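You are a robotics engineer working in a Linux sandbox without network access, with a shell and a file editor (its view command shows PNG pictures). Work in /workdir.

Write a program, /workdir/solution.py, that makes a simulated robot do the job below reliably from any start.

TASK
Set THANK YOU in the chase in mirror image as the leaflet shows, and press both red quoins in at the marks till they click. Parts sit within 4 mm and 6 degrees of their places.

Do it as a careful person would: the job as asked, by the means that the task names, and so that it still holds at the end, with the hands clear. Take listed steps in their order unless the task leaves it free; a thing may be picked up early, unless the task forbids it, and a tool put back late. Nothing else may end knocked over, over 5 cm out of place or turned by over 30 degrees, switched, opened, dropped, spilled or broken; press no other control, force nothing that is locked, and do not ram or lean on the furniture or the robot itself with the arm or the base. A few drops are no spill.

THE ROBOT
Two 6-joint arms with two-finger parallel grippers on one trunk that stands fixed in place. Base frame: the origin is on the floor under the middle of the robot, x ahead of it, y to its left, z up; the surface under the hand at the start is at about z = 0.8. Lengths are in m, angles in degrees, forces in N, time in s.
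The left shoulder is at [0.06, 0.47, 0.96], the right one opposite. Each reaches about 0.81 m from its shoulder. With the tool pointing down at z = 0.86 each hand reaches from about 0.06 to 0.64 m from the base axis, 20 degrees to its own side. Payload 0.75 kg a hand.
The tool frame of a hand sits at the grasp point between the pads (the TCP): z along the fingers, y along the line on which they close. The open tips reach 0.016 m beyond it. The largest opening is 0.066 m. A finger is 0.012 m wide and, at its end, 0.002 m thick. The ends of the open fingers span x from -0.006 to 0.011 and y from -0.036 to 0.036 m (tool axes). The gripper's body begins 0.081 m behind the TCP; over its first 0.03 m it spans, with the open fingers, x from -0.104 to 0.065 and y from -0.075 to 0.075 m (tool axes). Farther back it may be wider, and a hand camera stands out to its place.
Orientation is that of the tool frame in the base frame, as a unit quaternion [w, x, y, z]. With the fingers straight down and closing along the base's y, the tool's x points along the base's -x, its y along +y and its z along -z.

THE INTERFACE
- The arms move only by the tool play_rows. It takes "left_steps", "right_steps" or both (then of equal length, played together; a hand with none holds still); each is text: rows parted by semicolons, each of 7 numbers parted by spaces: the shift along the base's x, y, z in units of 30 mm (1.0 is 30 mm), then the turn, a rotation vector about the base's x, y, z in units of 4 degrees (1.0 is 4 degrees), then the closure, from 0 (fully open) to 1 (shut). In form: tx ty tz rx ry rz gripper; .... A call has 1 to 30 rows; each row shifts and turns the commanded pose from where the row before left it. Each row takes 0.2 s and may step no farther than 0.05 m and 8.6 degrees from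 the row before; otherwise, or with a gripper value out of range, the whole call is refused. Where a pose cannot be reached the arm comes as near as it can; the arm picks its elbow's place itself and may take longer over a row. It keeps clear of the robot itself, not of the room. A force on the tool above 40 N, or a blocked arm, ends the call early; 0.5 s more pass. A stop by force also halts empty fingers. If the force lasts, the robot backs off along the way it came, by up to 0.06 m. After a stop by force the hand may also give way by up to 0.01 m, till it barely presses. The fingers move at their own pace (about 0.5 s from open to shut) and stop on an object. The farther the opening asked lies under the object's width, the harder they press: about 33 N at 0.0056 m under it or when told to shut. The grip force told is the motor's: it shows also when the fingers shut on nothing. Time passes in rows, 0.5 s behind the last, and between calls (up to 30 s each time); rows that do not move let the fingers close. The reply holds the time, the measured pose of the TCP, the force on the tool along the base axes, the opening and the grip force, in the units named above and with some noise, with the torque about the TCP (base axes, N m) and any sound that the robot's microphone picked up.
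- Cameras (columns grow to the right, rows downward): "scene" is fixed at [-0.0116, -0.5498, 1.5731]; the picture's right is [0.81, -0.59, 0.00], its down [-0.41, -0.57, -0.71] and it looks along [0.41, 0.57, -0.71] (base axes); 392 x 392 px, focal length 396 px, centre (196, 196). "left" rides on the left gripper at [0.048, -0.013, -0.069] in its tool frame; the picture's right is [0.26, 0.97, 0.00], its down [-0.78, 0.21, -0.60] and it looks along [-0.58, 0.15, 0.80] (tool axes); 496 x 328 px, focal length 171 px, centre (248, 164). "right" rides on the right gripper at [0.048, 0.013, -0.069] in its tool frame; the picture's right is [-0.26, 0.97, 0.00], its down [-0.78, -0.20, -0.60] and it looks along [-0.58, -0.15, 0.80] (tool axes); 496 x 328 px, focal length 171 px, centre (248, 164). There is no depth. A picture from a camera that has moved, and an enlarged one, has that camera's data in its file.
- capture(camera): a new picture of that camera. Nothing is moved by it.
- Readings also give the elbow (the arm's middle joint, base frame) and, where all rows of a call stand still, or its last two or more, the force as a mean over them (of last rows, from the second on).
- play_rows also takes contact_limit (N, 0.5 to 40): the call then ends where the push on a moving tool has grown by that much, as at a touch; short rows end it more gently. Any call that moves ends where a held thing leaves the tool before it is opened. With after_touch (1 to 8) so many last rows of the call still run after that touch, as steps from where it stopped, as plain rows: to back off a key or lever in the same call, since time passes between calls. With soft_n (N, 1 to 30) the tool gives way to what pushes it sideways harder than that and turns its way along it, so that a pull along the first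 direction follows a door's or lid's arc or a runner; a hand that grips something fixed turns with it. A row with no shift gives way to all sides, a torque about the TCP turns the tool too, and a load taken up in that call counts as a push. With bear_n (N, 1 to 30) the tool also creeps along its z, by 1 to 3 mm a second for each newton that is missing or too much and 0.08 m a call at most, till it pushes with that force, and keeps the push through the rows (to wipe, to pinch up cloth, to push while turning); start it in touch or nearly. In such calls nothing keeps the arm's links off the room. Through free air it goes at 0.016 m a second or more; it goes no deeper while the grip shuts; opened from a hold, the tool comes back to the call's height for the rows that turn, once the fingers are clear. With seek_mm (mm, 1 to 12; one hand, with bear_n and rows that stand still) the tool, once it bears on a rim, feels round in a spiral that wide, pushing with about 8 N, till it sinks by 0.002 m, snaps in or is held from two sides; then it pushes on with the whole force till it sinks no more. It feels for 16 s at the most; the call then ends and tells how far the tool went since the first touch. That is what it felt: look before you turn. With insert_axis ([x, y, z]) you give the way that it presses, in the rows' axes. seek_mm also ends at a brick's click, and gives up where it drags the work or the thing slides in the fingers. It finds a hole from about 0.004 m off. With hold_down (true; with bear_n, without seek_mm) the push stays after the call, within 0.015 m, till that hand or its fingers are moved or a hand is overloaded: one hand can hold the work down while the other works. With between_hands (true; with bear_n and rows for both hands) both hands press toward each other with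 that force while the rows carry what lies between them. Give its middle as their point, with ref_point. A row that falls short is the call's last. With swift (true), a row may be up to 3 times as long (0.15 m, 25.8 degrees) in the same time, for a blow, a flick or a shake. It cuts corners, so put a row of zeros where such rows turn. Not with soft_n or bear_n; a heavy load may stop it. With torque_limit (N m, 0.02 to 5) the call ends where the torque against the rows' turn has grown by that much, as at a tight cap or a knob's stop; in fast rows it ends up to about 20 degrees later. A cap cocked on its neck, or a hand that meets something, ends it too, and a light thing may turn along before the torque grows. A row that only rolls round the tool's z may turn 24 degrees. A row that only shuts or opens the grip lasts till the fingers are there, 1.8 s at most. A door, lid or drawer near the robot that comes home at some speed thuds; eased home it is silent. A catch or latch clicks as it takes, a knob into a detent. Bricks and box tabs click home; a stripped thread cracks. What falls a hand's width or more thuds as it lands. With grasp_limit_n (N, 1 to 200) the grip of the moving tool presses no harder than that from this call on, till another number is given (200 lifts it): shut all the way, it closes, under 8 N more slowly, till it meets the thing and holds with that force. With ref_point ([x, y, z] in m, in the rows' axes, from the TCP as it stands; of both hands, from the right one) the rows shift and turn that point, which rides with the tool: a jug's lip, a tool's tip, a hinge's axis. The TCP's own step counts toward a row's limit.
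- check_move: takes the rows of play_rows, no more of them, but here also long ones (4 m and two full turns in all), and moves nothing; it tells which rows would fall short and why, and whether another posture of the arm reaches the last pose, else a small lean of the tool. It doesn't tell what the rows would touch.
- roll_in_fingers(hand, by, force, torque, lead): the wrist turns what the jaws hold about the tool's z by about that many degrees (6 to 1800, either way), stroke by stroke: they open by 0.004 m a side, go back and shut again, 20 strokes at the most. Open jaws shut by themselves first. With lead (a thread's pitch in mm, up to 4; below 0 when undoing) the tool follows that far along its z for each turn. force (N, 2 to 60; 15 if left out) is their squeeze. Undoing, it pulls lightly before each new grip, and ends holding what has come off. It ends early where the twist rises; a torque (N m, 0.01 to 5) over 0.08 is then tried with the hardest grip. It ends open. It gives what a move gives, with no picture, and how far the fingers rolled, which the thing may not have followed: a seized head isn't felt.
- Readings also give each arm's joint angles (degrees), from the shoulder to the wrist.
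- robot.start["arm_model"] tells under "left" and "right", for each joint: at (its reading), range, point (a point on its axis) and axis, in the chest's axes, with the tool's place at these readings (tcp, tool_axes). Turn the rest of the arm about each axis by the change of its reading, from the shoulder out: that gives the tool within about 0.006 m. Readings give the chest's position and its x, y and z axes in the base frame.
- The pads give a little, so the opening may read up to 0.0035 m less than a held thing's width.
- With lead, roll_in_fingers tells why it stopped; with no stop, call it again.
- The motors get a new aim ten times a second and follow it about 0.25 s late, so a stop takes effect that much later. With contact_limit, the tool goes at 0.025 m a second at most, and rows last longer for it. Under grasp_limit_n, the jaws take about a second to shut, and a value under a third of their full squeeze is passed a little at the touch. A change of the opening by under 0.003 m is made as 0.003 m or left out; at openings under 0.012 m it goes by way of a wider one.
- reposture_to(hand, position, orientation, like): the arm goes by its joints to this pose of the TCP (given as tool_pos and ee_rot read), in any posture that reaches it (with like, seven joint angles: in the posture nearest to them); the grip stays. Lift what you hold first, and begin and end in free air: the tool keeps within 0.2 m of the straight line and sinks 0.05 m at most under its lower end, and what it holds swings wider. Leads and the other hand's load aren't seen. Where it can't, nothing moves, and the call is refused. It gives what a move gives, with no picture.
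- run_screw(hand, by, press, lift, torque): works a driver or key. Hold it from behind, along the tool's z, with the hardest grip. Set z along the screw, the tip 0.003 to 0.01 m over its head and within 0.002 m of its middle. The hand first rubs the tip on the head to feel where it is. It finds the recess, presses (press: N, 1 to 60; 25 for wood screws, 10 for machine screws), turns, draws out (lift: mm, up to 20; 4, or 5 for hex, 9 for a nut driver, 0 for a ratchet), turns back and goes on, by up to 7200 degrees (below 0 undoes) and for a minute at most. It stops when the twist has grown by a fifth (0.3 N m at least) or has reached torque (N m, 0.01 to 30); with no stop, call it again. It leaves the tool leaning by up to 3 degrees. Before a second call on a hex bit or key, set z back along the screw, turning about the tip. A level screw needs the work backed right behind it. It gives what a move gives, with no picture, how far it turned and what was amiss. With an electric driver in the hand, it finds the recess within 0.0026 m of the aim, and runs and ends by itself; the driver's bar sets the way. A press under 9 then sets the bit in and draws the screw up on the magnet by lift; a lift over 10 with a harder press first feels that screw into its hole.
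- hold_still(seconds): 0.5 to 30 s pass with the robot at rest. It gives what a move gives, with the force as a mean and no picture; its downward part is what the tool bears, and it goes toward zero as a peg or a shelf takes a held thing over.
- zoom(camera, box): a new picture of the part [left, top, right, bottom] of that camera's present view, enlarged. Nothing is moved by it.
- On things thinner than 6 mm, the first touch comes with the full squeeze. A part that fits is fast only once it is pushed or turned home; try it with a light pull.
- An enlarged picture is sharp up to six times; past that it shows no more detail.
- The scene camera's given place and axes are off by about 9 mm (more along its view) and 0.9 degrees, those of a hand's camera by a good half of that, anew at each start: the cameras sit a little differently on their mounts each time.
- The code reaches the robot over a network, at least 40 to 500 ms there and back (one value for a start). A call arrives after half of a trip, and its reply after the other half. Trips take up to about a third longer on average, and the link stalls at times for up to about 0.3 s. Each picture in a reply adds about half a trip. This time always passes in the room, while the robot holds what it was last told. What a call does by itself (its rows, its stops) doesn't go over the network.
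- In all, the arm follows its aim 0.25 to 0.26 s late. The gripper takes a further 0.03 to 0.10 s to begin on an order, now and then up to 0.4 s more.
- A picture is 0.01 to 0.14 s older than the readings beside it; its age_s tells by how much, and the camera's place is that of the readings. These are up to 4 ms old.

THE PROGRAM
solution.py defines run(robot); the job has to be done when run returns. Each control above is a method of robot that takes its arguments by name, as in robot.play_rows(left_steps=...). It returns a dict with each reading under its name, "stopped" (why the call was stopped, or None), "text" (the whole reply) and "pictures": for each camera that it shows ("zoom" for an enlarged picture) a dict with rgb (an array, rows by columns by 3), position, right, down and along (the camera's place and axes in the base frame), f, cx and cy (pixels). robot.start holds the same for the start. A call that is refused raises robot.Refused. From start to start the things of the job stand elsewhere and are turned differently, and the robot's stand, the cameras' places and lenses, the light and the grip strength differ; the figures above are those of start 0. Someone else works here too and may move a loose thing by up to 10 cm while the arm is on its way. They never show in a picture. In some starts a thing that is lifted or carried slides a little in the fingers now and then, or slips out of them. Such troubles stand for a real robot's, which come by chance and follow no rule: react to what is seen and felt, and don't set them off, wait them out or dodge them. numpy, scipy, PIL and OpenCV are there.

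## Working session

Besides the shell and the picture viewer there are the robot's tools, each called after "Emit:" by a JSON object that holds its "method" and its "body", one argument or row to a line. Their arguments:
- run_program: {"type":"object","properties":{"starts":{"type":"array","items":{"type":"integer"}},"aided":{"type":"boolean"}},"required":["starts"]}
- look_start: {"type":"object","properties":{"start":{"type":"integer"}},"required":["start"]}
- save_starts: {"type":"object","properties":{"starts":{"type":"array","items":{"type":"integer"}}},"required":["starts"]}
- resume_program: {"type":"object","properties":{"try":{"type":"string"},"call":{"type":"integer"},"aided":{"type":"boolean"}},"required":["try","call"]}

Start 0 reads:
time_s: 0.0
left_tool_pos: [0.3452, 0.2361, 1.0863]
left_ee_rot: [-0.005, 0.001, 1.0, 0.005]
left_wrist_force: [0.2, 0.4, -0.4]
left_ft_torque: [0.02, -0.06, 0.0]
left_width: 0.066
left_grip_force: 0.1
left_joint angles: [39.4, 2.7, 0.0, 81.8, 0.0, 96.5, 39.2]
left_elbow: [0.1171, 0.4231, 1.257]
right_tool_pos: [0.3486, -0.0505, 1.0095]
right_ee_rot: [-0.005, -0.002, 1.0, -0.008]
right_wrist_force: [0.9, -0.3, -0.3]
right_ft_torque: [0.05, -0.01, 0.02]
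right_width: 0.066
right_grip_force: 0.1
right_joint angles: [55.5, 33.4, 0.0, 50.6, 0.0, 97.1, 55.2]
right_elbow: [0.1818, -0.2928, 1.1779]
chest position: [0.0, 0.0, 0.96]
chest axes: [[1.0, -0.0002, 0.0], [0.0002, 1.0, 0.0], [0.0, 0.0, 1.0]]
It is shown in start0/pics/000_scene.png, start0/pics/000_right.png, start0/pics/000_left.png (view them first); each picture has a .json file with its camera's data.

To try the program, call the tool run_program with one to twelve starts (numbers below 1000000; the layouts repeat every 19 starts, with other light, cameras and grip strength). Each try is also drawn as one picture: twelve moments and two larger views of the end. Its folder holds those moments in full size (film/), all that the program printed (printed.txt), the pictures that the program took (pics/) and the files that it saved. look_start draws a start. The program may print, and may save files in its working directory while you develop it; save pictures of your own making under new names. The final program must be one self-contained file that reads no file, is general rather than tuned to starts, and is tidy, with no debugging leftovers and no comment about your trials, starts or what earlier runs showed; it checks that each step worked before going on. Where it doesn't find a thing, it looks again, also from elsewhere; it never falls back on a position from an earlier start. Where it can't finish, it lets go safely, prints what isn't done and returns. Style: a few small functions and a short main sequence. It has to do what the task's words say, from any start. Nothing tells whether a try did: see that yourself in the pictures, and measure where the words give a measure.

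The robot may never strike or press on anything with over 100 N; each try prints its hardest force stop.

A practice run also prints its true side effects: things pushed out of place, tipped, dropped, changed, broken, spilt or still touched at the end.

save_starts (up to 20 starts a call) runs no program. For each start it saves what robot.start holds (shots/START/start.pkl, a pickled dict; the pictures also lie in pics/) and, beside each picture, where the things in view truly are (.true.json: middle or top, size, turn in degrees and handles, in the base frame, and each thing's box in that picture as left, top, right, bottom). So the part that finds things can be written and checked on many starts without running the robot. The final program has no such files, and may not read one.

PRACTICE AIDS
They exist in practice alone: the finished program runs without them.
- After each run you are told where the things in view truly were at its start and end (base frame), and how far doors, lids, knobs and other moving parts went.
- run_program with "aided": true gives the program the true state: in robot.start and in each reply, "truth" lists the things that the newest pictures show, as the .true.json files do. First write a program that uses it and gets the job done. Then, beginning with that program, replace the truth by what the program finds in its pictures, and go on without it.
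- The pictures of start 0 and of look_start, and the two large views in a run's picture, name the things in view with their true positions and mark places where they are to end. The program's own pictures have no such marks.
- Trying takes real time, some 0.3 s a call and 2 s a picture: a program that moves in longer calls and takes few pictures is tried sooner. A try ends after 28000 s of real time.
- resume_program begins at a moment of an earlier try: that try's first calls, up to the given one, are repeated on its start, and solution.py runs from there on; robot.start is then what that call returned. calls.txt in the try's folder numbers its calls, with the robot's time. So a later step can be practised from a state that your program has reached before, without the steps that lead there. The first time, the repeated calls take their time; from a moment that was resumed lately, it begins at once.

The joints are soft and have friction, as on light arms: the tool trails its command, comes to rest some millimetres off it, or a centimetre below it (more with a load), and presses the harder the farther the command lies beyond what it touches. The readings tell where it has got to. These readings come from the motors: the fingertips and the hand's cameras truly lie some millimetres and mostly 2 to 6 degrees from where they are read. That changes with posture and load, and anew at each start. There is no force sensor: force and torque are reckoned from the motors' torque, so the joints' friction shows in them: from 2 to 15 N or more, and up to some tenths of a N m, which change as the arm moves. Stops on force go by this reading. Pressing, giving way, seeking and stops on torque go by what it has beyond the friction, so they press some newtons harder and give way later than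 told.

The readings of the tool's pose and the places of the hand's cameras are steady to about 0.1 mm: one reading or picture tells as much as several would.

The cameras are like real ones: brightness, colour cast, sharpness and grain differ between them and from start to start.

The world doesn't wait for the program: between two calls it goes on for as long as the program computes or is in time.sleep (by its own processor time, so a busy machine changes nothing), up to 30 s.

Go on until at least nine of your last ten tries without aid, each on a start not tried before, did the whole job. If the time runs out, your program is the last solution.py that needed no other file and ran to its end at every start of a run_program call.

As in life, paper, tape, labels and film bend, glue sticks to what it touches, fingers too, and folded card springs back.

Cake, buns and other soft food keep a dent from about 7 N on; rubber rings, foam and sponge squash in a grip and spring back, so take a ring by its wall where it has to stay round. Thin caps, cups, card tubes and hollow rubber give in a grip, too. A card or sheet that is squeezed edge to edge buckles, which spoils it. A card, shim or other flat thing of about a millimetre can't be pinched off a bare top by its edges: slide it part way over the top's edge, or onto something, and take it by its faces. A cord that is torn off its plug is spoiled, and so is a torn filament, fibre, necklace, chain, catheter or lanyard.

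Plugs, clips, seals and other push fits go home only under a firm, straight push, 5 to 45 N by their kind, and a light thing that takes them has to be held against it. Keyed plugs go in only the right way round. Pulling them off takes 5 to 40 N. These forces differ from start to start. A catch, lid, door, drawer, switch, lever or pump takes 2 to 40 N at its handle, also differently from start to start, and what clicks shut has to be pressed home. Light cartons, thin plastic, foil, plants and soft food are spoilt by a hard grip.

```bash
cd /workdir; ls -laR . | head -50; cat start0/pics/*.json; nproc; free -g; python3 -V; pip list 2>/dev/null
```

```text
.:
total 16
drwxr-xr-x  4 agent agent 4096 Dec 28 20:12 .
drwxr-xr-x 22 root  root  4096 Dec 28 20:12 ..
drwxr-xr-x  2 agent agent 4096 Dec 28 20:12 pics
drwxr-xr-x  3 agent agent 4096 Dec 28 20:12 start0

./pics:
total 8
drwxr-xr-x 2 agent agent 4096 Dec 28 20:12 .
drwxr-xr-x 4 agent agent 4096 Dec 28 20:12 ..

./start0:
total 12
drwxr-xr-x 3 agent agent 4096 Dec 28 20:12 .
drwxr-xr-x 4 agent agent 4096 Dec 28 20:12 ..
drwxr-xr-x 2 agent agent 4096 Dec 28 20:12 pics

./start0/pics:
total 840
drwxr-xr-x 2 agent agent   4096 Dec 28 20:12 .
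drwxr-xr-x 3 agent agent   4096 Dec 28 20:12 ..
-rw-r--r-- 1 agent agent    197 Jan  1  1970 000_left.json
-rw-r--r-- 1 agent agent 284659 Jan  1  1970 000_left.png
-rw-r--r-- 1 agent agent    200 Jan  1  1970 000_right.json
-rw-r--r-- 1 agent agent 261580 Jan  1  1970 000_right.png
-rw-r--r-- 1 agent agent    200 Jan  1  1970 000_scene.json
-rw-r--r-- 1 agent agent 289941 Jan  1  1970 000_scene.png
{"position": [0.2987, 0.2222, 1.1563], "right": [-0.2537, 0.9672, 0.0117], "down": [0.7825, 0.1981, 0.5903], "along": [0.5687, 0.159, -0.8071], "f": 171.1, "cx": 248.0, "cy": 164.0, "age_s": 0.049}{"position": [0.3011, -0.0366, 1.0787], "right": [0.252, 0.9676, -0.0189], "down": [0.7819, -0.1921, 0.5931], "along": [0.5702, -0.1643, -0.8049], "f": 171.1, "cx": 248.0, "cy": 164.0, "age_s": 0.032}{"position": [-0.0116, -0.5498, 1.5731], "right": [0.8107, -0.5854, 0.0], "down": [-0.4147, -0.5743, -0.7059], "along": [0.4132, 0.5723, -0.7083], "f": 396.1, "cx": 196.0, "cy": 196.0, "age_s": 0.039}2
               total        used        free      shared  buff/cache   available
Mem:               3           0           3           0           0           3
Swap:              0           0           0
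Python 3.13.15
```

View /workdir/start0/pics/000_scene.png

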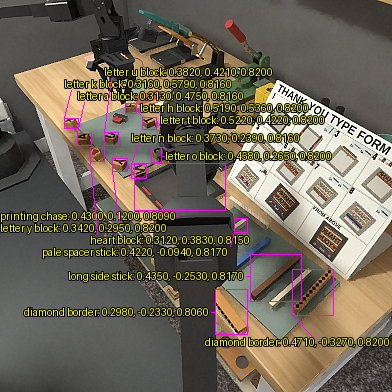

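View /workdir/start0/pics/000_right.png

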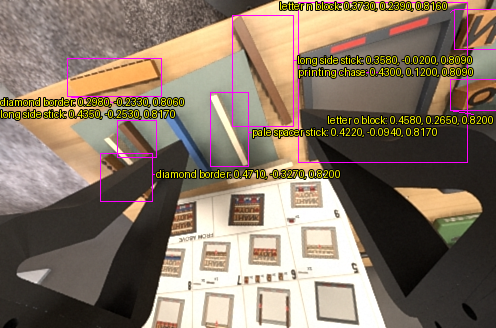

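View /workdir/start0/pics/000_left.png

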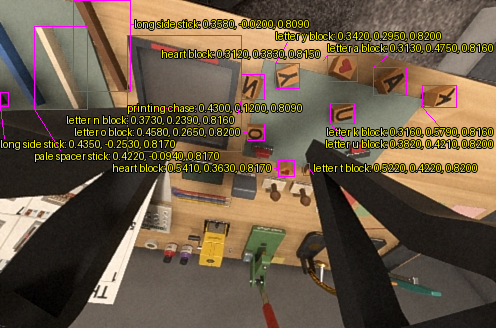

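Emit:
{"method": "save_starts", "body": {
  "starts": [0,1,2,3,4,5,6,7,8,9,10,11,12,13,14,15,16,17,18]
}}

```text
shots/0: start.pkl, pics/000_scene.true.json, pics/000_right.true.json, pics/000_left.true.json
shots/1: start.pkl, pics/000_scene.true.json, pics/000_right.true.json, pics/000_left.true.json
shots/2: start.pkl, pics/000_scene.true.json, pics/000_right.true.json, pics/000_left.true.json
shots/3: start.pkl, pics/000_scene.true.json, pics/000_right.true.json, pics/000_left.true.json
shots/4: start.pkl, pics/000_scene.true.json, pics/000_right.true.json, pics/000_left.true.json
shots/5: start.pkl, pics/000_scene.true.json, pics/000_right.true.json, pics/000_left.true.json
shots/6: start.pkl, pics/000_scene.true.json, pics/000_right.true.json, pics/000_left.true.json
shots/7: start.pkl, pics/000_scene.true.json, pics/000_right.true.json, pics/000_left.true.json
shots/8: start.pkl, pics/000_scene.true.json, pics/000_right.true.json, pics/000_left.true.json
shots/9: start.pkl, pics/000_scene.true.json, pics/000_right.true.json, pics/000_left.true.json
shots/10: start.pkl, pics/000_scene.true.json, pics/000_right.true.json, pics/000_left.true.json
shots/11: start.pkl, pics/000_scene.true.json, pics/000_right.true.json, pics/000_left.true.json
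shots/12: start.pkl, pics/000_scene.true.json, pics/000_right.true.json, pics/000_left.true.json
shots/13: start.pkl, pics/000_scene.true.json, pics/000_right.true.json, pics/000_left.true.json
shots/14: start.pkl, pics/000_scene.true.json, pics/000_right.true.json, pics/000_left.true.json
shots/15: start.pkl, pics/000_scene.true.json, pics/000_right.true.json, pics/000_left.true.json
shots/16: start.pkl, pics/000_scene.true.json, pics/000_right.true.json, pics/000_left.true.json
shots/17: start.pkl, pics/000_scene.true.json, pics/000_right.true.json, pics/000_left.true.json
shots/18: start.pkl, pics/000_scene.true.json, pics/000_right.true.json, pics/000_left.true.json
```

```bash
cd /workdir; ls -R shots | head -40; cat shots/0/pics/*scene*.true.json; python3 -c "
import numpy, scipy, cv2, PIL; print(numpy.__version__, scipy.__version__, cv2.__version__, PIL.__version__)"
```

```text
shots:
0
1
10
11
12
13
14
15
16
17
18
2
3
4
5
6
7
8
9

shots/0:
pics
start.pkl

shots/0/pics:
000_left.json
000_left.png
000_left.true.json
000_right.json
000_right.png
000_right.true.json
000_scene.json
000_scene.png
000_scene.true.json

shots/1:
pics
start.pkl

{"time_s": 0.0, "things": [{"name": "printing chase", "centre": [0.43, 0.12, 0.809], "size": [0.184, 0.179, 0.018], "yaw": -90.0, "tilt": 0, "foot_top_z": [0.8, 0.818], "box": [134, 163, 225, 210]}, {"name": "letter t block", "centre": [0.522, 0.422, 0.82], "size": [0.025, 0.034, 0.023], "yaw": 91.0, "tilt": 0, "foot_top_z": [0.808, 0.831], "box": [142, 117, 156, 129]}, {"name": "letter h block", "centre": [0.519, 0.536, 0.82], "size": [0.026, 0.034, 0.023], "yaw": 59.0, "tilt": 0, "foot_top_z": [0.808, 0.831], "box": [125, 103, 136, 113]}, {"name": "letter a block", "centre": [0.313, 0.475, 0.816], "size": [0.028, 0.034, 0.023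], "yaw": 52.0, "tilt": 14, "foot_top_z": [0.8, 0.833], "box": [77, 133, 91, 145]}, {"name": "letter n block", "centre": [0.373, 0.239, 0.816], "size": [0.027, 0.034, 0.023], "yaw": 85.0, "tilt": 27, "foot_top_z": [0.8, 0.833], "box": [131, 164, 146, 178]}, {"name": "letter k block", "centre": [0.316, 0.579, 0.816], "size": [0.026, 0.034, 0.023], "yaw": 28.0, "tilt": 17, "foot_top_z": [0.8, 0.832], "box": [64, 118, 78, 128]}, {"name": "heart block", "centre": [0.541, 0.363, 0.817], "size": [0.026, 0.034, 0.023], "yaw": 140.0, "tilt": 19, "foot_top_z": [0.8, 0.835]}, {"name": "letter y block", "centre": [0.342, 0.295, 0.82], "size": [0.027, 0.034, 0.023], "yaw": -149.0, "tilt": 0, "foot_top_z": [0.808, 0.831], "box": [112, 158, 127, 171]}, {"name": "letter o block", "centre": [0.458, 0.265, 0.82], "size": [0.027, 0.034, 0.023], "yaw": -172.0, "tilt": 0, "foot_top_z": [0.808, 0.831], "box": [151, 147, 161, 162]}, {"name": "letter u block", "centre": [0.382, 0.421, 0.82], "size": [0.026, 0.034, 0.023], "yaw": 28.0, "tilt": 0, "foot_top_z": [0.808, 0.831], "box": [104, 132, 118, 145]}, {"name": "heart block", "centre": [0.312, 0.383, 0.815], "size": [0.026, 0.034, 0.023], "yaw": 171.0, "tilt": 22, "foot_top_z": [0.8, 0.831], "box": [90, 147, 104, 161]}, {"name": "long side stick", "centre": [0.358, -0.02, 0.809], "size": [0.154, 0.013, 0.018], "yaw": -164.0, "tilt": 0, "foot_top_z": [0.8, 0.818]}, {"name": "long side stick", "centre": [0.435, -0.253, 0.817], "size": [0.154, 0.013, 0.018], "yaw": 5.0, "tilt": 0, "foot_top_z": [0.808, 0.826], "box": [250, 254, 301, 301]}, {"name": "diamond border", "centre": [0.298, -0.233, 0.806], "size": [0.132, 0.013, 0.023], "yaw": -94.0, "tilt": 90, "foot_top_z": [0.8, 0.813], "box": [215, 289, 247, 334]}, {"name": "diamond border", "centre":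 [0.471, -0.327, 0.82], "size": [0.132, 0.013, 0.023], "yaw": -172.0, "tilt": 0, "foot_top_z": [0.808, 0.831], "box": [292, 269, 333, 315]}, {"name": "pale spacer stick", "centre": [0.422, -0.094, 0.817], "size": [0.132, 0.01, 0.018], "yaw": 5.0, "tilt": 0, "foot_top_z": [0.808, 0.826], "box": [234, 218, 247, 232]}]}2.3.5 1.16.1 4.12.0 12.3.0
```

```bash
cd /workdir; cat > show.py <<'E'
import json,sys,pickle
for s in range(19):
    seen={}
    for c in ['scene','left','right']:
        for t in json.load(open(f'shots/{s}/pics/000_{c}.true.json'))['things']:
            seen[(t['name'],tuple(t['centre']))]=t
    print('start',s)
    for k,t in sorted(seen.items()):
        print('   ',t['name'],t['centre'],t['size'],t['yaw'],t['tilt'],t['foot_top_z'],{a:b for a,b in t.items() if a not in('name','centre','size','yaw','tilt','foot_top_z','box')} or '')
E
python3 show.py | head -120; python3 -c "
import pickle
d=pickle.load(open('shots/0/start.pkl','rb'))
for k,v in d.items():
    if k!='pictures': print(k,v)
print({k:{a:(b.shape if hasattr(b,'shape') else b) for a,b in v.items()} for k,v in d['pictures'].items()})
"
```

```text
start 0
    diamond border [0.298, -0.233, 0.806] [0.132, 0.013, 0.023] -94.0 90 [0.8, 0.813] 
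    diamond border [0.471, -0.327, 0.82] [0.132, 0.013, 0.023] -172.0 0 [0.808, 0.831] 
    heart block [0.312, 0.383, 0.815] [0.026, 0.034, 0.023] 171.0 22 [0.8, 0.831] 
    heart block [0.541, 0.363, 0.817] [0.026, 0.034, 0.023] 140.0 19 [0.8, 0.835] 
    letter a block [0.313, 0.475, 0.816] [0.028, 0.034, 0.023] 52.0 14 [0.8, 0.833] 
    letter h block [0.519, 0.536, 0.82] [0.026, 0.034, 0.023] 59.0 0 [0.808, 0.831] 
    letter k block [0.316, 0.579, 0.816] [0.026, 0.034, 0.023] 28.0 17 [0.8, 0.832] 
    letter n block [0.373, 0.239, 0.816] [0.027, 0.034, 0.023] 85.0 27 [0.8, 0.833] 
    letter o block [0.458, 0.265, 0.82] [0.027, 0.034, 0.023] -172.0 0 [0.808, 0.831] 
    letter t block [0.522, 0.422, 0.82] [0.025, 0.034, 0.023] 91.0 0 [0.808, 0.831] 
    letter u block [0.382, 0.421, 0.82] [0.026, 0.034, 0.023] 28.0 0 [0.808, 0.831] 
    letter y block [0.342, 0.295, 0.82] [0.027, 0.034, 0.023] -149.0 0 [0.808, 0.831] 
    long side stick [0.358, -0.02, 0.809] [0.154, 0.013, 0.018] -164.0 0 [0.8, 0.818] 
    long side stick [0.435, -0.253, 0.817] [0.154, 0.013, 0.018] 5.0 0 [0.808, 0.826] 
    pale spacer stick [0.422, -0.094, 0.817] [0.132, 0.01, 0.018] 5.0 0 [0.808, 0.826] 
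    printing chase [0.43, 0.12, 0.809] [0.184, 0.179, 0.018] -90.0 0 [0.8, 0.818] 
start 1
    diamond border [0.463, -0.426, 0.82] [0.132, 0.013, 0.023] 27.0 0 [0.808, 0.831] 
    diamond border [0.53, -0.21, 0.82] [0.132, 0.013, 0.023] 0.0 0 [0.808, 0.831] 
    heart block [0.422, 0.242, 0.818] [0.026, 0.034, 0.023] 64.0 22 [0.8, 0.837] 
    heart block [0.487, 0.199, 0.82] [0.026, 0.034, 0.023] -84.0 0 [0.808, 0.831] 
    letter a block [0.421, 0.171, 0.818] [0.028, 0.034, 0.023] 104.0 22 [0.8, 0.836] 
    letter h block [0.511, 0.458, 0.82] [0.026, 0.034, 0.023] -155.0 0 [0.808, 0.831] 
    letter k block [0.431, 0.312, 0.82] [0.026, 0.034, 0.023] -104.0 0 [0.808, 0.831] 
    letter n block [0.537, 0.203, 0.82] [0.027, 0.034, 0.023] 160.0 0 [0.808, 0.831] 
    letter o block [0.555, 0.141, 0.817] [0.027, 0.034, 0.023] 19.0 19 [0.8, 0.835] 
    letter t block [0.587, 0.295, 0.82] [0.025, 0.034, 0.023] -91.0 0 [0.808, 0.831] 
    letter u block [0.539, 0.368, 0.82] [0.026, 0.034, 0.023] 26.0 0 [0.808, 0.831] 
    letter y block [0.646, 0.182, 0.816] [0.027, 0.034, 0.023] -163.0 30 [0.8, 0.833] 
    long side stick [0.53, -0.33, 0.817] [0.154, 0.013, 0.018] 0.0 0 [0.808, 0.826] 
    long side stick [0.53, -0.13, 0.817] [0.154, 0.013, 0.018] 0.0 0 [0.808, 0.826] 
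    pale spacer stick [0.472, -0.182, 0.817] [0.132, 0.01, 0.018] 179.0 0 [0.808, 0.826] 
    printing chase [0.507, 0.004, 0.809] [0.184, 0.179, 0.018] -87.0 0 [0.8, 0.818] 
start 2
    diamond border [0.415, -0.392, 0.82] [0.132, 0.013, 0.023] -3.0 0 [0.808, 0.831] 
    diamond border [0.426, -0.192, 0.82] [0.132, 0.013, 0.023] -3.0 0 [0.808, 0.831] 
    heart block [0.42, 0.527, 0.818] [0.026, 0.034, 0.023] 4.0 25 [0.8, 0.836] 
    heart block [0.437, 0.222, 0.82] [0.026, 0.034, 0.023] -145.0 0 [0.808, 0.831] 
    letter a block [0.546, 0.522, 0.815] [0.028, 0.034, 0.023] 15.0 20 [0.8, 0.831] 
    letter h block [0.361, 0.519, 0.82] [0.026, 0.034, 0.023] 20.0 0 [0.808, 0.831] 
    letter k block [0.438, 0.448, 0.82] [0.026, 0.034, 0.023] 6.0 0 [0.808, 0.831] 
    letter n block [0.375, 0.214, 0.82] [0.027, 0.034, 0.023] 6.0 0 [0.808, 0.831] 
    letter o block [0.544, 0.402, 0.817] [0.027, 0.034, 0.023] 130.0 16 [0.8, 0.834] 
    letter t block [0.386, 0.275, 0.82] [0.025, 0.034, 0.023] 92.0 0 [0.808, 0.831] 
    letter u block [0.503, 0.467, 0.82] [0.026, 0.034, 0.023] 71.0 0 [0.808, 0.831] 
    letter y block [0.315, 0.196, 0.816] [0.027, 0.034, 0.023] -18.0 18 [0.8, 0.833] 
    long side stick [0.419, -0.312, 0.817] [0.154, 0.013, 0.018] -3.0 0 [0.808, 0.826] 
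    long side stick [0.43, -0.112, 0.817] [0.154, 0.013, 0.018] -3.0 0 [0.808, 0.826] 
    pale spacer stick [0.328, -0.148, 0.817] [0.132, 0.01, 0.018] 86.0 0 [0.808, 0.826] 
    printing chase [0.411, 0.066, 0.809] [0.184, 0.179, 0.018] -90.0 0 [0.8, 0.818] 
start 3
    diamond border [0.36, -0.353, 0.82] [0.132, 0.013, 0.023] -5.0 0 [0.808, 0.831] 
    diamond border [0.377, -0.154, 0.82] [0.132, 0.013, 0.023] -5.0 0 [0.808, 0.831] 
    heart block [0.324, 0.219, 0.82] [0.026, 0.034, 0.023] -119.0 0 [0.808, 0.831] 
    heart block [0.358, 0.474, 0.82] [0.026, 0.034, 0.023] -75.0 0 [0.808, 0.831] 
    letter a block [0.378, 0.533, 0.817] [0.028, 0.034, 0.023] 58.0 16 [0.8, 0.833] 
    letter h block [0.497, 0.394, 0.816] [0.026, 0.034, 0.023] 160.0 16 [0.8, 0.832] 
    letter k block [0.455, 0.336, 0.82] [0.026, 0.034, 0.023] -139.0 0 [0.808, 0.831] 
    letter n block [0.456, 0.512, 0.82] [0.027, 0.034, 0.023] -19.0 0 [0.808, 0.831] 
    letter o block [0.38, 0.292, 0.82] [0.027, 0.034, 0.023] -64.0 0 [0.808, 0.831] 
    letter t block [0.496, 0.455, 0.819] [0.025, 0.034, 0.023] 169.0 4 [0.806, 0.831] 
    letter u block [0.377, 0.377, 0.82] [0.026, 0.034, 0.023] 77.0 0 [0.808, 0.831] 
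    letter y block [0.266, 0.328, 0.817] [0.027, 0.034, 0.023] -71.0 16 [0.8, 0.834] 
    long side stick [0.283, -0.144, 0.817] [0.154, 0.013, 0.018] -92.0 0 [0.808, 0.826] 
    long side stick [0.367, -0.274, 0.817] [0.154, 0.013, 0.018] -5.0 0 [0.808, 0.826] 
    pale spacer stick [0.38, -0.114, 0.817] [0.132, 0.01, 0.018] -5.0 0 [0.808, 0.826] 
    printing chase [0.388, 0.067, 0.809] [0.184, 0.179, 0.018] -91.0 0 [0.8, 0.818] 
start 4
    diamond border [0.459, -0.219, 0.806] [0.132, 0.013, 0.023] 86.0 90 [0.8, 0.813] 
    diamond border [0.58, -0.41, 0.82] [0.132, 0.013, 0.023] 0.0 0 [0.808, 0.831] 
    heart block [0.481, 0.359, 0.82] [0.026, 0.034, 0.023] -131.0 0 [0.808, 0.831] 
    heart block [0.566, 0.478, 0.817] [0.026, 0.034, 0.023] 9.0 21 [0.8, 0.835] 
    letter a block [0.526, 0.268, 0.82] [0.028, 0.034, 0.023] -163.0 0 [0.808, 0.831] 
    letter h block [0.631, 0.299, 0.82] [0.026, 0.034, 0.023] 60.0 0 [0.808, 0.831] 
    letter k block [0.677, 0.21, 0.82] [0.026, 0.034, 0.023] 97.0 0 [0.808, 0.831] 
    letter n block [0.54, 0.416, 0.82] [0.027, 0.034, 0.023] 157.0 0 [0.808, 0.831] 
    letter o block [0.471, 0.212, 0.818] [0.027, 0.034, 0.023] -72.0 21 [0.8, 0.836] 
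    letter t block [0.597, 0.395, 0.82] [0.025, 0.034, 0.023] -151.0 0 [0.808, 0.831] 
    letter u block [0.453, 0.275, 0.813] [0.026, 0.034, 0.023] 8.0 90 [0.8, 0.826] 
    letter y block [0.696, 0.155, 0.816] [0.027, 0.034, 0.023] 80.0 19 [0.8, 0.833] 
    long side stick [0.58, -0.13, 0.817] [0.154, 0.013, 0.018] 0.0 0 [0.808, 0.826] 
    long side stick [0.608, -0.329, 0.817] [0.154, 0.013, 0.018] 179.0 0 [0.808, 0.826] 
    pale spacer stick [0.58, -0.17, 0.817] [0.132, 0.01, 0.018] 0.0 0 [0.808, 0.826] 
    printing chase [0.543, 0.021, 0.809] [0.184, 0.179, 0.018] -179.0 0 [0.8, 0.818] 
start 5
    diamond border [0.303, -0.156, 0.806] [0.132, 0.013, 0.023] -85.0 90 [0.8, 0.813] 
    diamond border [0.391, -0.31, 0.82] [0.132, 0.013, 0.023] 175.0 0 [0.808, 0.831] 
    heart block [0.3, 0.504, 0.813] [0.026, 0.034, 0.023] 86.0 90 [0.8, 0.826] 
    heart block [0.353, 0.238, 0.816] [0.026, 0.034, 0.023] -48.0 13 [0.8, 0.832] 
    letter a block [0.379, 0.523, 0.82] [0.028, 0.034, 0.023] -127.0 0 [0.808, 0.831] 
    letter h block [0.421, 0.458, 0.82] [0.026, 0.034, 0.023] -82.0 0 [0.808, 0.831] 
    letter k block [0.476, 0.328, 0.82] [0.026, 0.034, 0.023] -15.0 0 [0.808, 0.831] 
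    letter n block [0.471, 0.382, 0.82] [0.027, 0.034, 0.023] -164.0 0 [0.808, 0.831] 
    letter o block [0.421, 0.579, 0.817] [0.027, 0.034, 0.023] -13.0 20 [0.8, 0.834] 
    letter t block [0.46, 0.526, 0.82] [0.025, 0.034, 0.023] 8.0 0 [0.808, 0.831] 
    letter u block [0.377, 0.599, 0.813] [0.026, 0.034, 0.023] -107.0 90 [0.8, 0.826] 
    letter y block [0.329, 0.347, 0.82] [0.027, 0.034, 0.023] 135.0 0 [0.808, 0.831] 
    long side stick [0.424, -0.241, 0.817] [0.154, 0.013, 0.018] -1.0 0 [0.808, 0.826] 
    long side stick [0.427, -0.041, 0.817] [0.154, 0.013, 0.018] -1.0 0 [0.808, 0.826] 
    pale spacer stick [0.416, -0.126, 0.817] [0.132, 0.01, 0.018] 48.0 0 [0.808, 0.826] 
    printing chase [0.417, 0.099, 0.809] [0.184, 0.179, 0.018] -89.0 0 [0.8, 0.818] 
start 6
    diamond border [0.466, -0.066, 0.82] [0.132, 0.013, 0.023] -3.0 0 [0.808, 0.831] 
    diamond border [0.565, -0.096, 0.82] [0.132, 0.013, 0.023] -88.0 0 [0.808, 0.831] 
    heart block [0.412, 0.419, 0.82] [0.026, 0.034, 0.023] -90.0 0 [0.808, 0.831] 
    heart block [0.467, 0.634, 0.816] [0.026, 0.034, 0.023] -136.0 15 [0.8, 0.833] 
    letter a block [0.596, 0.46, 0.817] [0.028, 0.034, 0.023] -162.0 29 [0.8, 0.834] 
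    letter h block [0.5, 0.549, 0.82] [0.026, 0.034, 0.023] -133.0 0 [0.808, 0.831] 
    letter k block [0.439, 0.517, 0.82] [0.026, 0.034, 0.023] -133.0 0 [0.808, 0.831] 
    letter n block [0.42, 0.376, 0.82] [0.027, 0.034, 0.023] -97.0 0 [0.808, 0.831] 
    letter o block [0.472, 0.324, 0.82] [0.027, 0.034, 0.023] 178.0 0 [0.808, 0.831] 
    letter t block [0.471, 0.446, 0.82] [0.025, 0.034, 0.023] -86.0 0 [0.808, 0.831] 
    letter u block [0.595, 0.515, 0.817] [0.026, 0.034, 0.023] -136.0 16 [0.8, 0.834] 
    letter y block [0.532, 0.456, 0.82] [0.027, 0.034, 0.023] 135.0 0 [0.808, 0.831] 
    long side stick [0.461, -0.186, 0.817] [0.154, 0.013, 0.018] -3.0 0 [0.808, 0.826] 
    long side stick [0.47, 0.014, 0.817] [0.154, 0.013, 0.018] -3.0 0 [0.808, 0.826] 
    pale spacer stick [0.447, -0.025, 0.817] [0.132, 0.01, 0.018] -173.0 0 [0.808, 0.826] 
    printing chase [0.475, 0.171, 0.809] [0.184, 0.179, 0.018] 89.0 0 [0.8, 0.818] 
start 7
stopped None
text time_s: 0.0
left_tool_pos: [0.3452, 0.2361, 1.0863]
left_ee_rot: [-0.005, 0.001, 1.0, 0.005]
left_wrist_force: [0.2, 0.4, -0.4]
left_ft_torque: [0.02, -0.06, 0.0]
left_width: 0.066
left_grip_force: 0.1
left_joint angles: [39.4, 2.7, 0.0, 81.8, 0.0, 96.5, 39.2]
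left_elbow: [0.1171, 0.4231, 1.257]
right_tool_pos: [0.3486, -0.0505, 1.0095]
right_ee_rot: [-0.005, -0.002, 1.0, -0.008]
right_wrist_force: [0.9, -0.3, -0.3]
right_ft_torque: [0.05, -0.01, 0.02]
right_width: 0.066
right_grip_force: 0.1
right_joint angles: [55.5, 33.4, 0.0, 50.6, 0.0, 97.1, 55.2]
right_elbow: [0.1818, -0.2928, 1.1779]
chest position: [0.0, 0.0, 0.96]
chest axes: [[1.0, -0.0002, 0.0], [0.0002, 1.0, 0.0], [0.0, 0.0, 1.0]]
time_s 0.0
left_tool_pos [0.3452, 0.2361, 1.0863]
left_ee_rot [-0.005, 0.001, 1.0, 0.005]
left_wrist_force [0.2, 0.4, -0.4]
left_ft_torque [0.02, -0.06, 0.0]
left_width 0.066
left_grip_force 0.1
left_joint angles [39.4, 2.7, 0.0, 81.8, 0.0, 96.5, 39.2]
left_elbow [0.1171, 0.4231, 1.257]
right_tool_pos [0.3486, -0.0505, 1.0095]
right_ee_rot [-0.005, -0.002, 1.0, -0.008]
right_wrist_force [0.9, -0.3, -0.3]
right_ft_torque [0.05, -0.01, 0.02]
right_width 0.066
right_grip_force 0.1
right_joint angles [55.5, 33.4, 0.0, 50.6, 0.0, 97.1, 55.2]
right_elbow [0.1818, -0.2928, 1.1779]
chest position [0.0, 0.0, 0.96]
chest axes [[1.0, -0.0002, 0.0], [0.0002, 1.0, 0.0], [0.0, 0.0, 1.0]]
arm_model {'left': {'at': [39.38, 2.68, 0.0, 81.76, -0.02, 96.47, 39.23], 'range': [[-175.0, 175.0], [-104.0, 70.0], [0.0, 0.0], [2.0, 178.0], [-175.0, 175.0], [-105.0, 126.0], [-175.0, 175.0]], 'point': [[0.06, 0.47, -0.048], [0.06, 0.47, 0.0], [0.06, 0.47, 0.0], [0.1168, 0.4234, 0.2969], [0.2707, 0.2971, 0.3163], [0.3476, 0.2339, 0.326], [0.3463, 0.235, 0.2212]], 'axis': [[0.0, 0.0, -1.0], [0.6345, 0.7729, 0.0], [0.0, 0.0, 0.0], [0.6345, 0.7729, 0.0], [-0.7693, 0.6315, -0.097], [0.6344, 0.773, 0.0003], [0.012, -0.0103, 0.9999]], 'slides': [False, False, False, False, False, False, False], 'tcp': [0.3453, 0.236, 0.1263], 'tool_axes': [[-0.9999, 0.0017, 0.0112], [0.0018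, 0.9999, 0.0103], [-0.0112, 0.0103, -0.9999]]}, 'right': {'at': [55.49, 33.37, 0.0, 50.63, -0.03, 97.11, 55.19], 'range': [[-175.0, 175.0], [-104.0, 70.0], [0.0, 0.0], [2.0, 178.0], [-175.0, 175.0], [-105.0, 126.0], [-175.0, 175.0]], 'point': [[0.06, -0.47, -0.0481], [0.06, -0.47, 0.0], [0.06, -0.47, 0.0], [0.1817, -0.293, 0.2178], [0.2943, -0.1291, 0.2387], [0.3507, -0.0472, 0.2491], [0.3496, -0.0489, 0.1444]], 'axis': [[0.0, 0.0, 1.0], [-0.824, 0.5665, 0.0], [0.0, 0.0, 0.0], [-0.824, 0.5665, 0.0], [0.5634, 0.8195, 0.1046], [-0.824, 0.5666, -0.0006], [-0.0105, -0.0163, -0.9998]], 'slides': [False, False, False, False, False, False, False], 'tcp': [0.3487, -0.0504, 0.0494], 'tool_axes': [[-0.9999, -0.0043, 0.0098], [-0.0045, 0.9999, -0.0163], [-0.0097, -0.0163, -0.9998]]}}
{'scene': {'position': (3,), 'right': (3,), 'down': (3,), 'along': (3,), 'f': 396.1, 'cx': 196.0, 'cy': 196.0, 'age_s': 0.039, 'rgb': (392, 392, 3)}, 'right': {'position': (3,), 'right': (3,), 'down': (3,), 'along': (3,), 'f': 171.1, 'cx': 248.0, 'cy': 164.0, 'age_s': 0.032, 'rgb': (328, 496, 3)}, 'left': {'position': (3,), 'right': (3,), 'down': (3,), 'along': (3,), 'f': 171.1, 'cx': 248.0, 'cy': 164.0, 'age_s': 0.049, 'rgb': (328, 496, 3)}}Traceback (most recent call last):
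  File "/workdir/show.py", line 9, in <module>
    print('   ',t['name'],t['centre'],t['size'],t['yaw'],t['tilt'],t['foot_top_z'],{a:b for a,b in t.items() if a not in('name','centre','size','yaw','tilt','foot_top_z','box')} or '')
    ~~~~~^^^^^^^^^^^^^^^^^^^^^^^^^^^^^^^^^^^^^^^^^^^^^^^^^^^^^^^^^^^^^^^^^^^^^^^^^^^^^^^^^^^^^^^^^^^^^^^^^^^^^^^^^^^^^^^^^^^^^^^^^^^^^^^^^^^^^^^^^^^^^^^^^^^^^^^^^^^^^^^^^^^^^^^^^^^^^^^
BrokenPipeError: [Errno 32] Broken pipe
```

```bash
cd /workdir; mkdir -p tmp; python3 -c "
from PIL import Image
W=Image.new('RGB',(392*5,392*4))
for s in range(19):
    W.paste(Image.open(f'shots/{s}/pics/000_scene.png'),((s%5)*392,(s//5)*392))
W.save('tmp/scenes.png')
"
```

```text
(no output)
```

View /workdir/tmp/scenes.png

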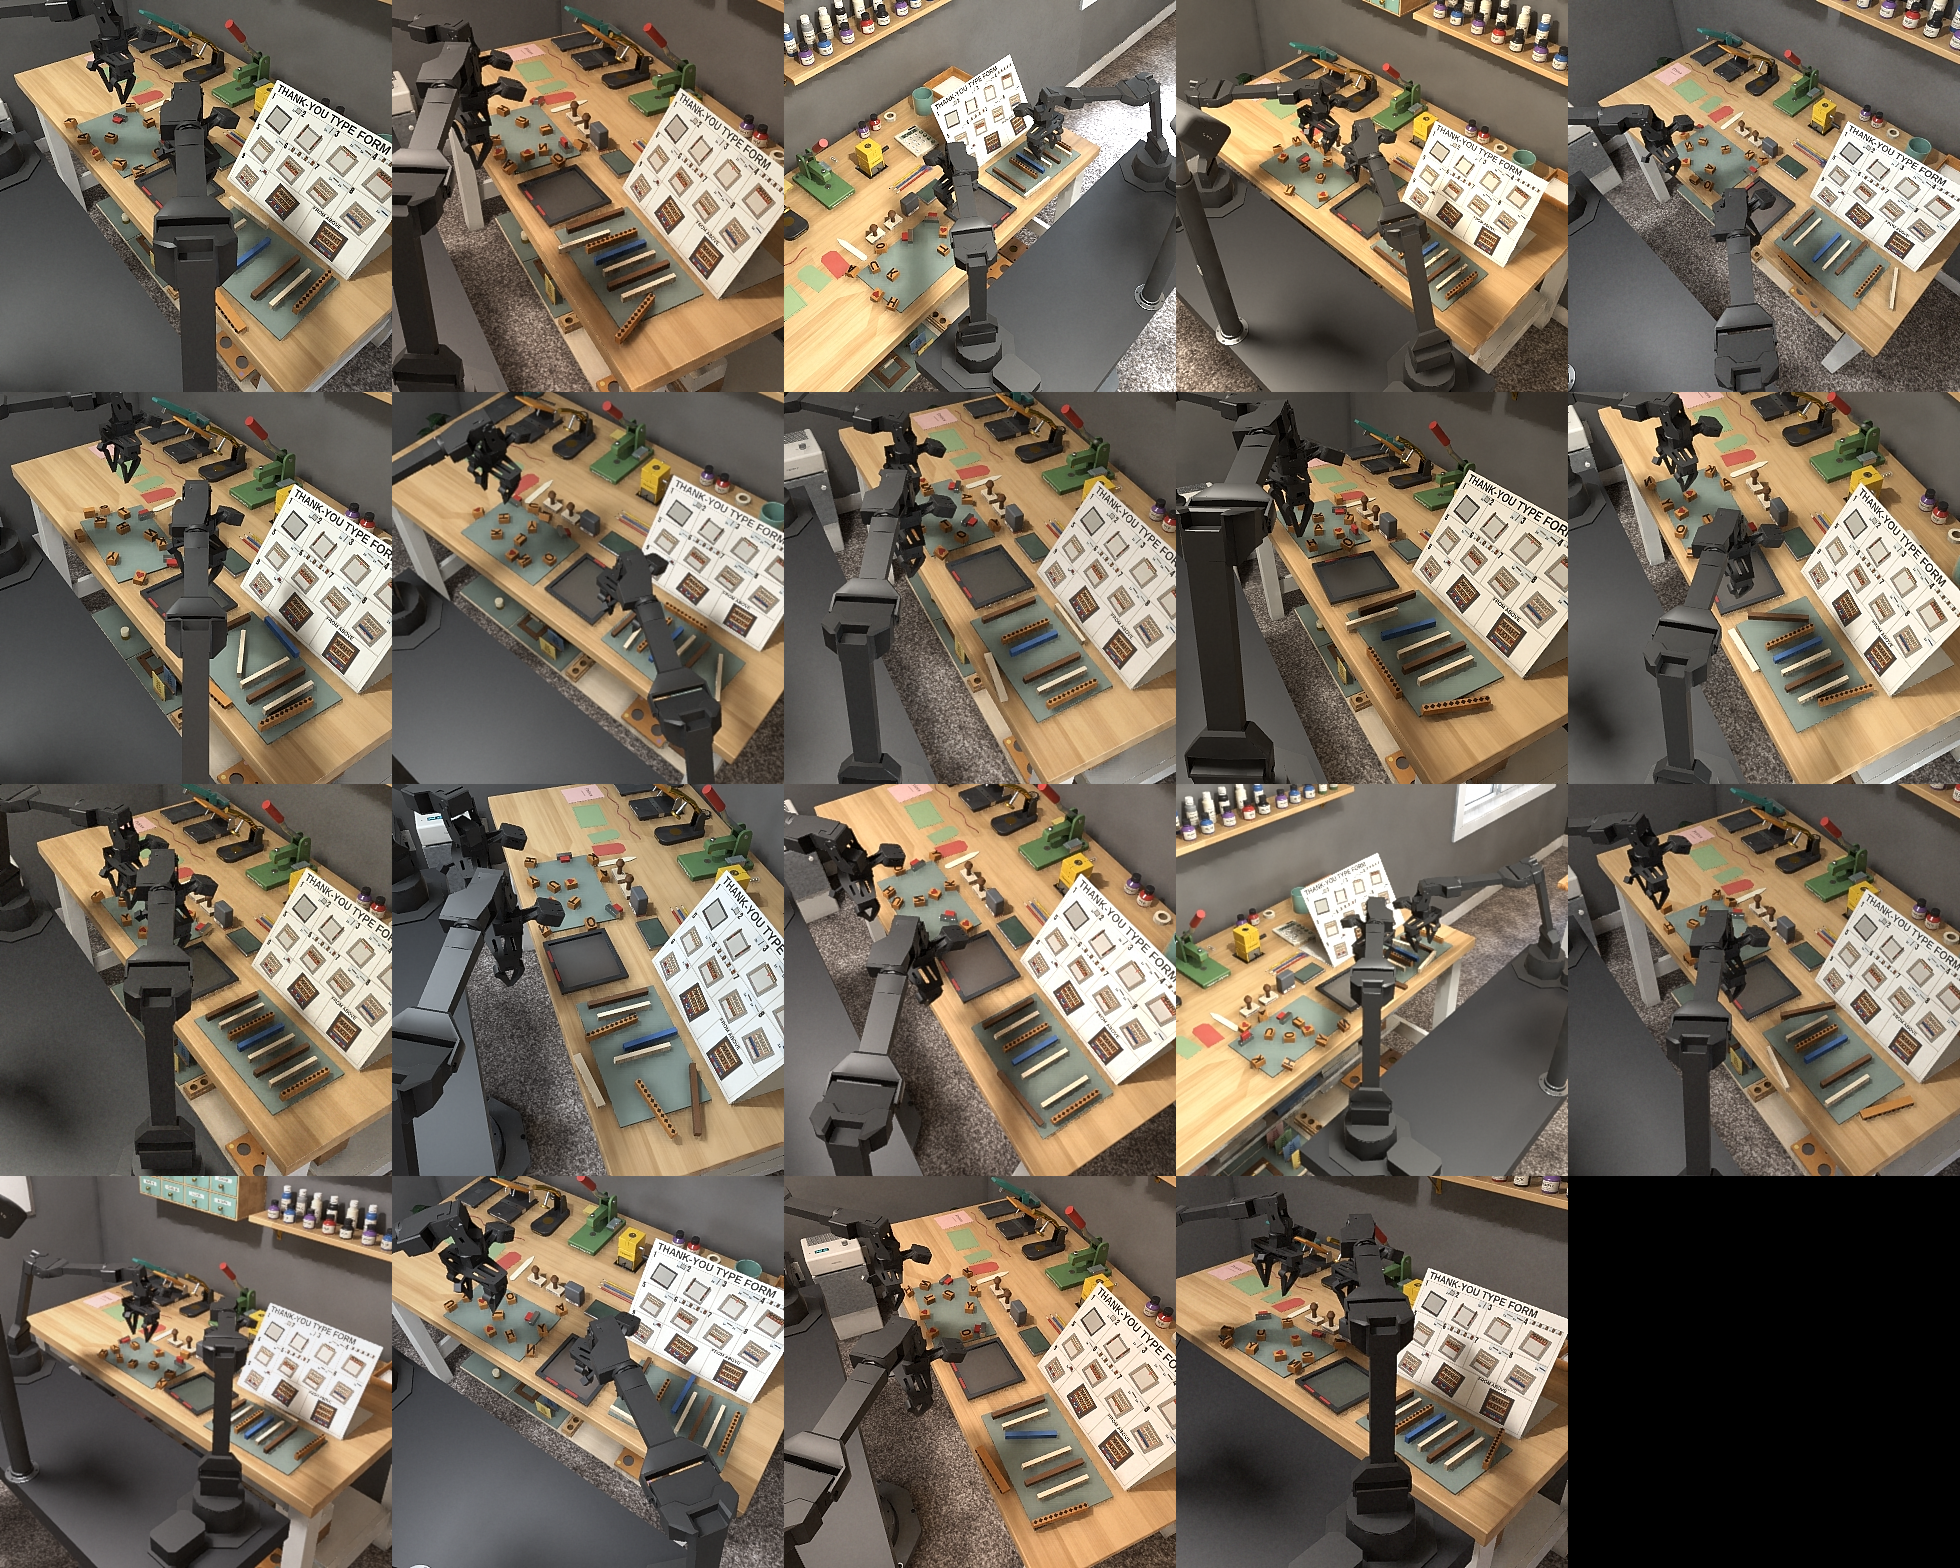

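```bash
cd /workdir; cat > solution.py <<'E'
def run(robot):
    print(robot.start.get('truth'))
    for box in ([195,90,392,290],[225,95,310,180],[290,110,375,195],[215,150,300,235],[290,170,375,255],[260,200,345,285]):
        r=robot.zoom(camera='scene',box=box)
        print({k:(v.shape if hasattr(v,'shape') else v) for k,v in r['pictures']['zoom'].items()})
    print(r['text'])
E
python3 show.py | sed -n 120,400p | awk '{print}' | grep -v " 0 \[0.808" | head -150
```

```text
start 7
    heart block [0.45, 0.145, 0.817] [0.026, 0.034, 0.023] -156.0 19 [0.8, 0.835] 
    letter y block [0.645, 0.189, 0.815] [0.027, 0.034, 0.023] -7.0 19 [0.8, 0.831] 
    pale spacer stick [0.641, -0.227, 0.809] [0.132, 0.01, 0.018] -92.0 0 [0.8, 0.818] 
    printing chase [0.534, 0.01, 0.809] [0.184, 0.179, 0.018] -89.0 0 [0.8, 0.818] 
start 8
    diamond border [0.369, -0.309, 0.812] [0.132, 0.013, 0.023] -91.0 0 [0.8, 0.823] 
    diamond border [0.447, -0.446, 0.816] [0.132, 0.013, 0.023] 164.0 12 [0.8, 0.833] 
    heart block [0.614, 0.239, 0.813] [0.026, 0.034, 0.023] 14.0 90 [0.8, 0.826] 
    letter o block [0.505, 0.157, 0.819] [0.027, 0.034, 0.023] -147.0 23 [0.8, 0.838] 
    letter u block [0.609, 0.453, 0.814] [0.026, 0.034, 0.023] 78.0 90 [0.8, 0.827] 
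    printing chase [0.458, 0.015, 0.809] [0.184, 0.179, 0.018] 174.0 0 [0.8, 0.818] 
start 9
    letter h block [0.321, 0.154, 0.817] [0.026, 0.034, 0.023] -117.0 19 [0.8, 0.834] 
    letter n block [0.312, 0.478, 0.816] [0.027, 0.034, 0.023] 172.0 31 [0.8, 0.833] 
    pale spacer stick [0.313, -0.184, 0.805] [0.132, 0.01, 0.018] 93.0 90 [0.8, 0.81] 
    printing chase [0.401, 0.016, 0.809] [0.184, 0.179, 0.018] -94.0 0 [0.8, 0.818] 
start 10
    letter k block [0.326, 0.483, 0.816] [0.026, 0.034, 0.023] 126.0 25 [0.8, 0.832] 
    letter t block [0.388, 0.478, 0.817] [0.025, 0.034, 0.023] -9.0 21 [0.8, 0.835] 
    printing chase [0.406, 0.025, 0.809] [0.184, 0.179, 0.018] -89.0 0 [0.8, 0.818] 
start 11
    letter a block [0.649, 0.435, 0.815] [0.028, 0.034, 0.023] 177.0 20 [0.8, 0.831] 
    letter k block [0.641, 0.523, 0.819] [0.026, 0.034, 0.023] 18.0 5 [0.806, 0.832] 
    letter n block [0.416, 0.256, 0.816] [0.027, 0.034, 0.023] -174.0 22 [0.8, 0.831] 
    letter o block [0.544, 0.24, 0.817] [0.027, 0.034, 0.023] 4.0 21 [0.8, 0.834] 
    printing chase [0.489, 0.119, 0.809] [0.184, 0.179, 0.018] -89.0 0 [0.8, 0.818] 
start 12
    letter y block [0.647, 0.466, 0.816] [0.027, 0.034, 0.023] -73.0 17 [0.8, 0.832] 
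    printing chase [0.546, 0.015, 0.809] [0.184, 0.179, 0.018] -92.0 0 [0.8, 0.818] 
start 13
    heart block [0.645, 0.396, 0.814] [0.026, 0.034, 0.023] -169.0 15 [0.8, 0.829] 
    letter a block [0.64, 0.323, 0.817] [0.028, 0.034, 0.023] 58.0 16 [0.8, 0.834] 
    letter h block [0.418, 0.415, 0.818] [0.026, 0.034, 0.023] 112.0 23 [0.8, 0.837] 
    letter n block [0.412, 0.187, 0.816] [0.027, 0.034, 0.023] -92.0 18 [0.8, 0.833] 
    letter y block [0.416, 0.281, 0.818] [0.027, 0.034, 0.023] -69.0 19 [0.8, 0.835] 
    long side stick [0.462, -0.095, 0.806] [0.154, 0.013, 0.018] -173.0 90 [0.8, 0.813] 
    printing chase [0.525, 0.025, 0.809] [0.184, 0.179, 0.018] -94.0 0 [0.8, 0.818] 
start 14
    diamond border [0.548, -0.458, 0.806] [0.132, 0.013, 0.023] -15.0 90 [0.8, 0.813] 
    letter a block [0.642, 0.406, 0.817] [0.028, 0.034, 0.023] -86.0 21 [0.8, 0.834] 
    letter h block [0.413, 0.403, 0.812] [0.026, 0.034, 0.023] 179.0 0 [0.8, 0.823] 
    letter t block [0.398, 0.239, 0.812] [0.025, 0.034, 0.023] -173.0 90 [0.8, 0.825] 
    letter y block [0.449, 0.498, 0.813] [0.027, 0.034, 0.023] -78.0 90 [0.8, 0.827] 
    printing chase [0.506, 0.035, 0.809] [0.184, 0.179, 0.018] -91.0 0 [0.8, 0.818] 
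start 15
    heart block [0.562, 0.18, 0.813] [0.026, 0.034, 0.023] -164.0 90 [0.8, 0.826] 
    letter k block [0.362, 0.089, 0.817] [0.026, 0.034, 0.023] 107.0 20 [0.8, 0.833] 
    printing chase [0.427, -0.039, 0.809] [0.184, 0.179, 0.018] -96.0 0 [0.8, 0.818] 
start 16
    letter a block [0.588, 0.229, 0.812] [0.028, 0.034, 0.023] 154.0 0 [0.8, 0.823] 
    letter n block [0.404, 0.204, 0.817] [0.027, 0.034, 0.023] 126.0 19 [0.8, 0.835] 
    printing chase [0.439, 0.051, 0.809] [0.184, 0.179, 0.018] -90.0 0 [0.8, 0.818] 
start 17
    diamond border [0.449, -0.274, 0.806] [0.132, 0.013, 0.023] 96.0 90 [0.8, 0.813] 
    letter h block [0.461, 0.451, 0.816] [0.026, 0.034, 0.023] 3.0 25 [0.8, 0.832] 
    letter k block [0.694, 0.47, 0.812] [0.026, 0.034, 0.023] -169.0 0 [0.8, 0.823] 
    printing chase [0.564, 0.025, 0.809] [0.184, 0.179, 0.018] -90.0 0 [0.8, 0.818] 
start 18
    letter a block [0.497, 0.105, 0.817] [0.028, 0.034, 0.023] -126.0 15 [0.8, 0.833] 
    letter k block [0.266, 0.353, 0.817] [0.026, 0.034, 0.023] 91.0 21 [0.8, 0.833] 
    printing chase [0.364, -0.045, 0.809] [0.184, 0.179, 0.018] -95.0 0 [0.8, 0.818] 
```

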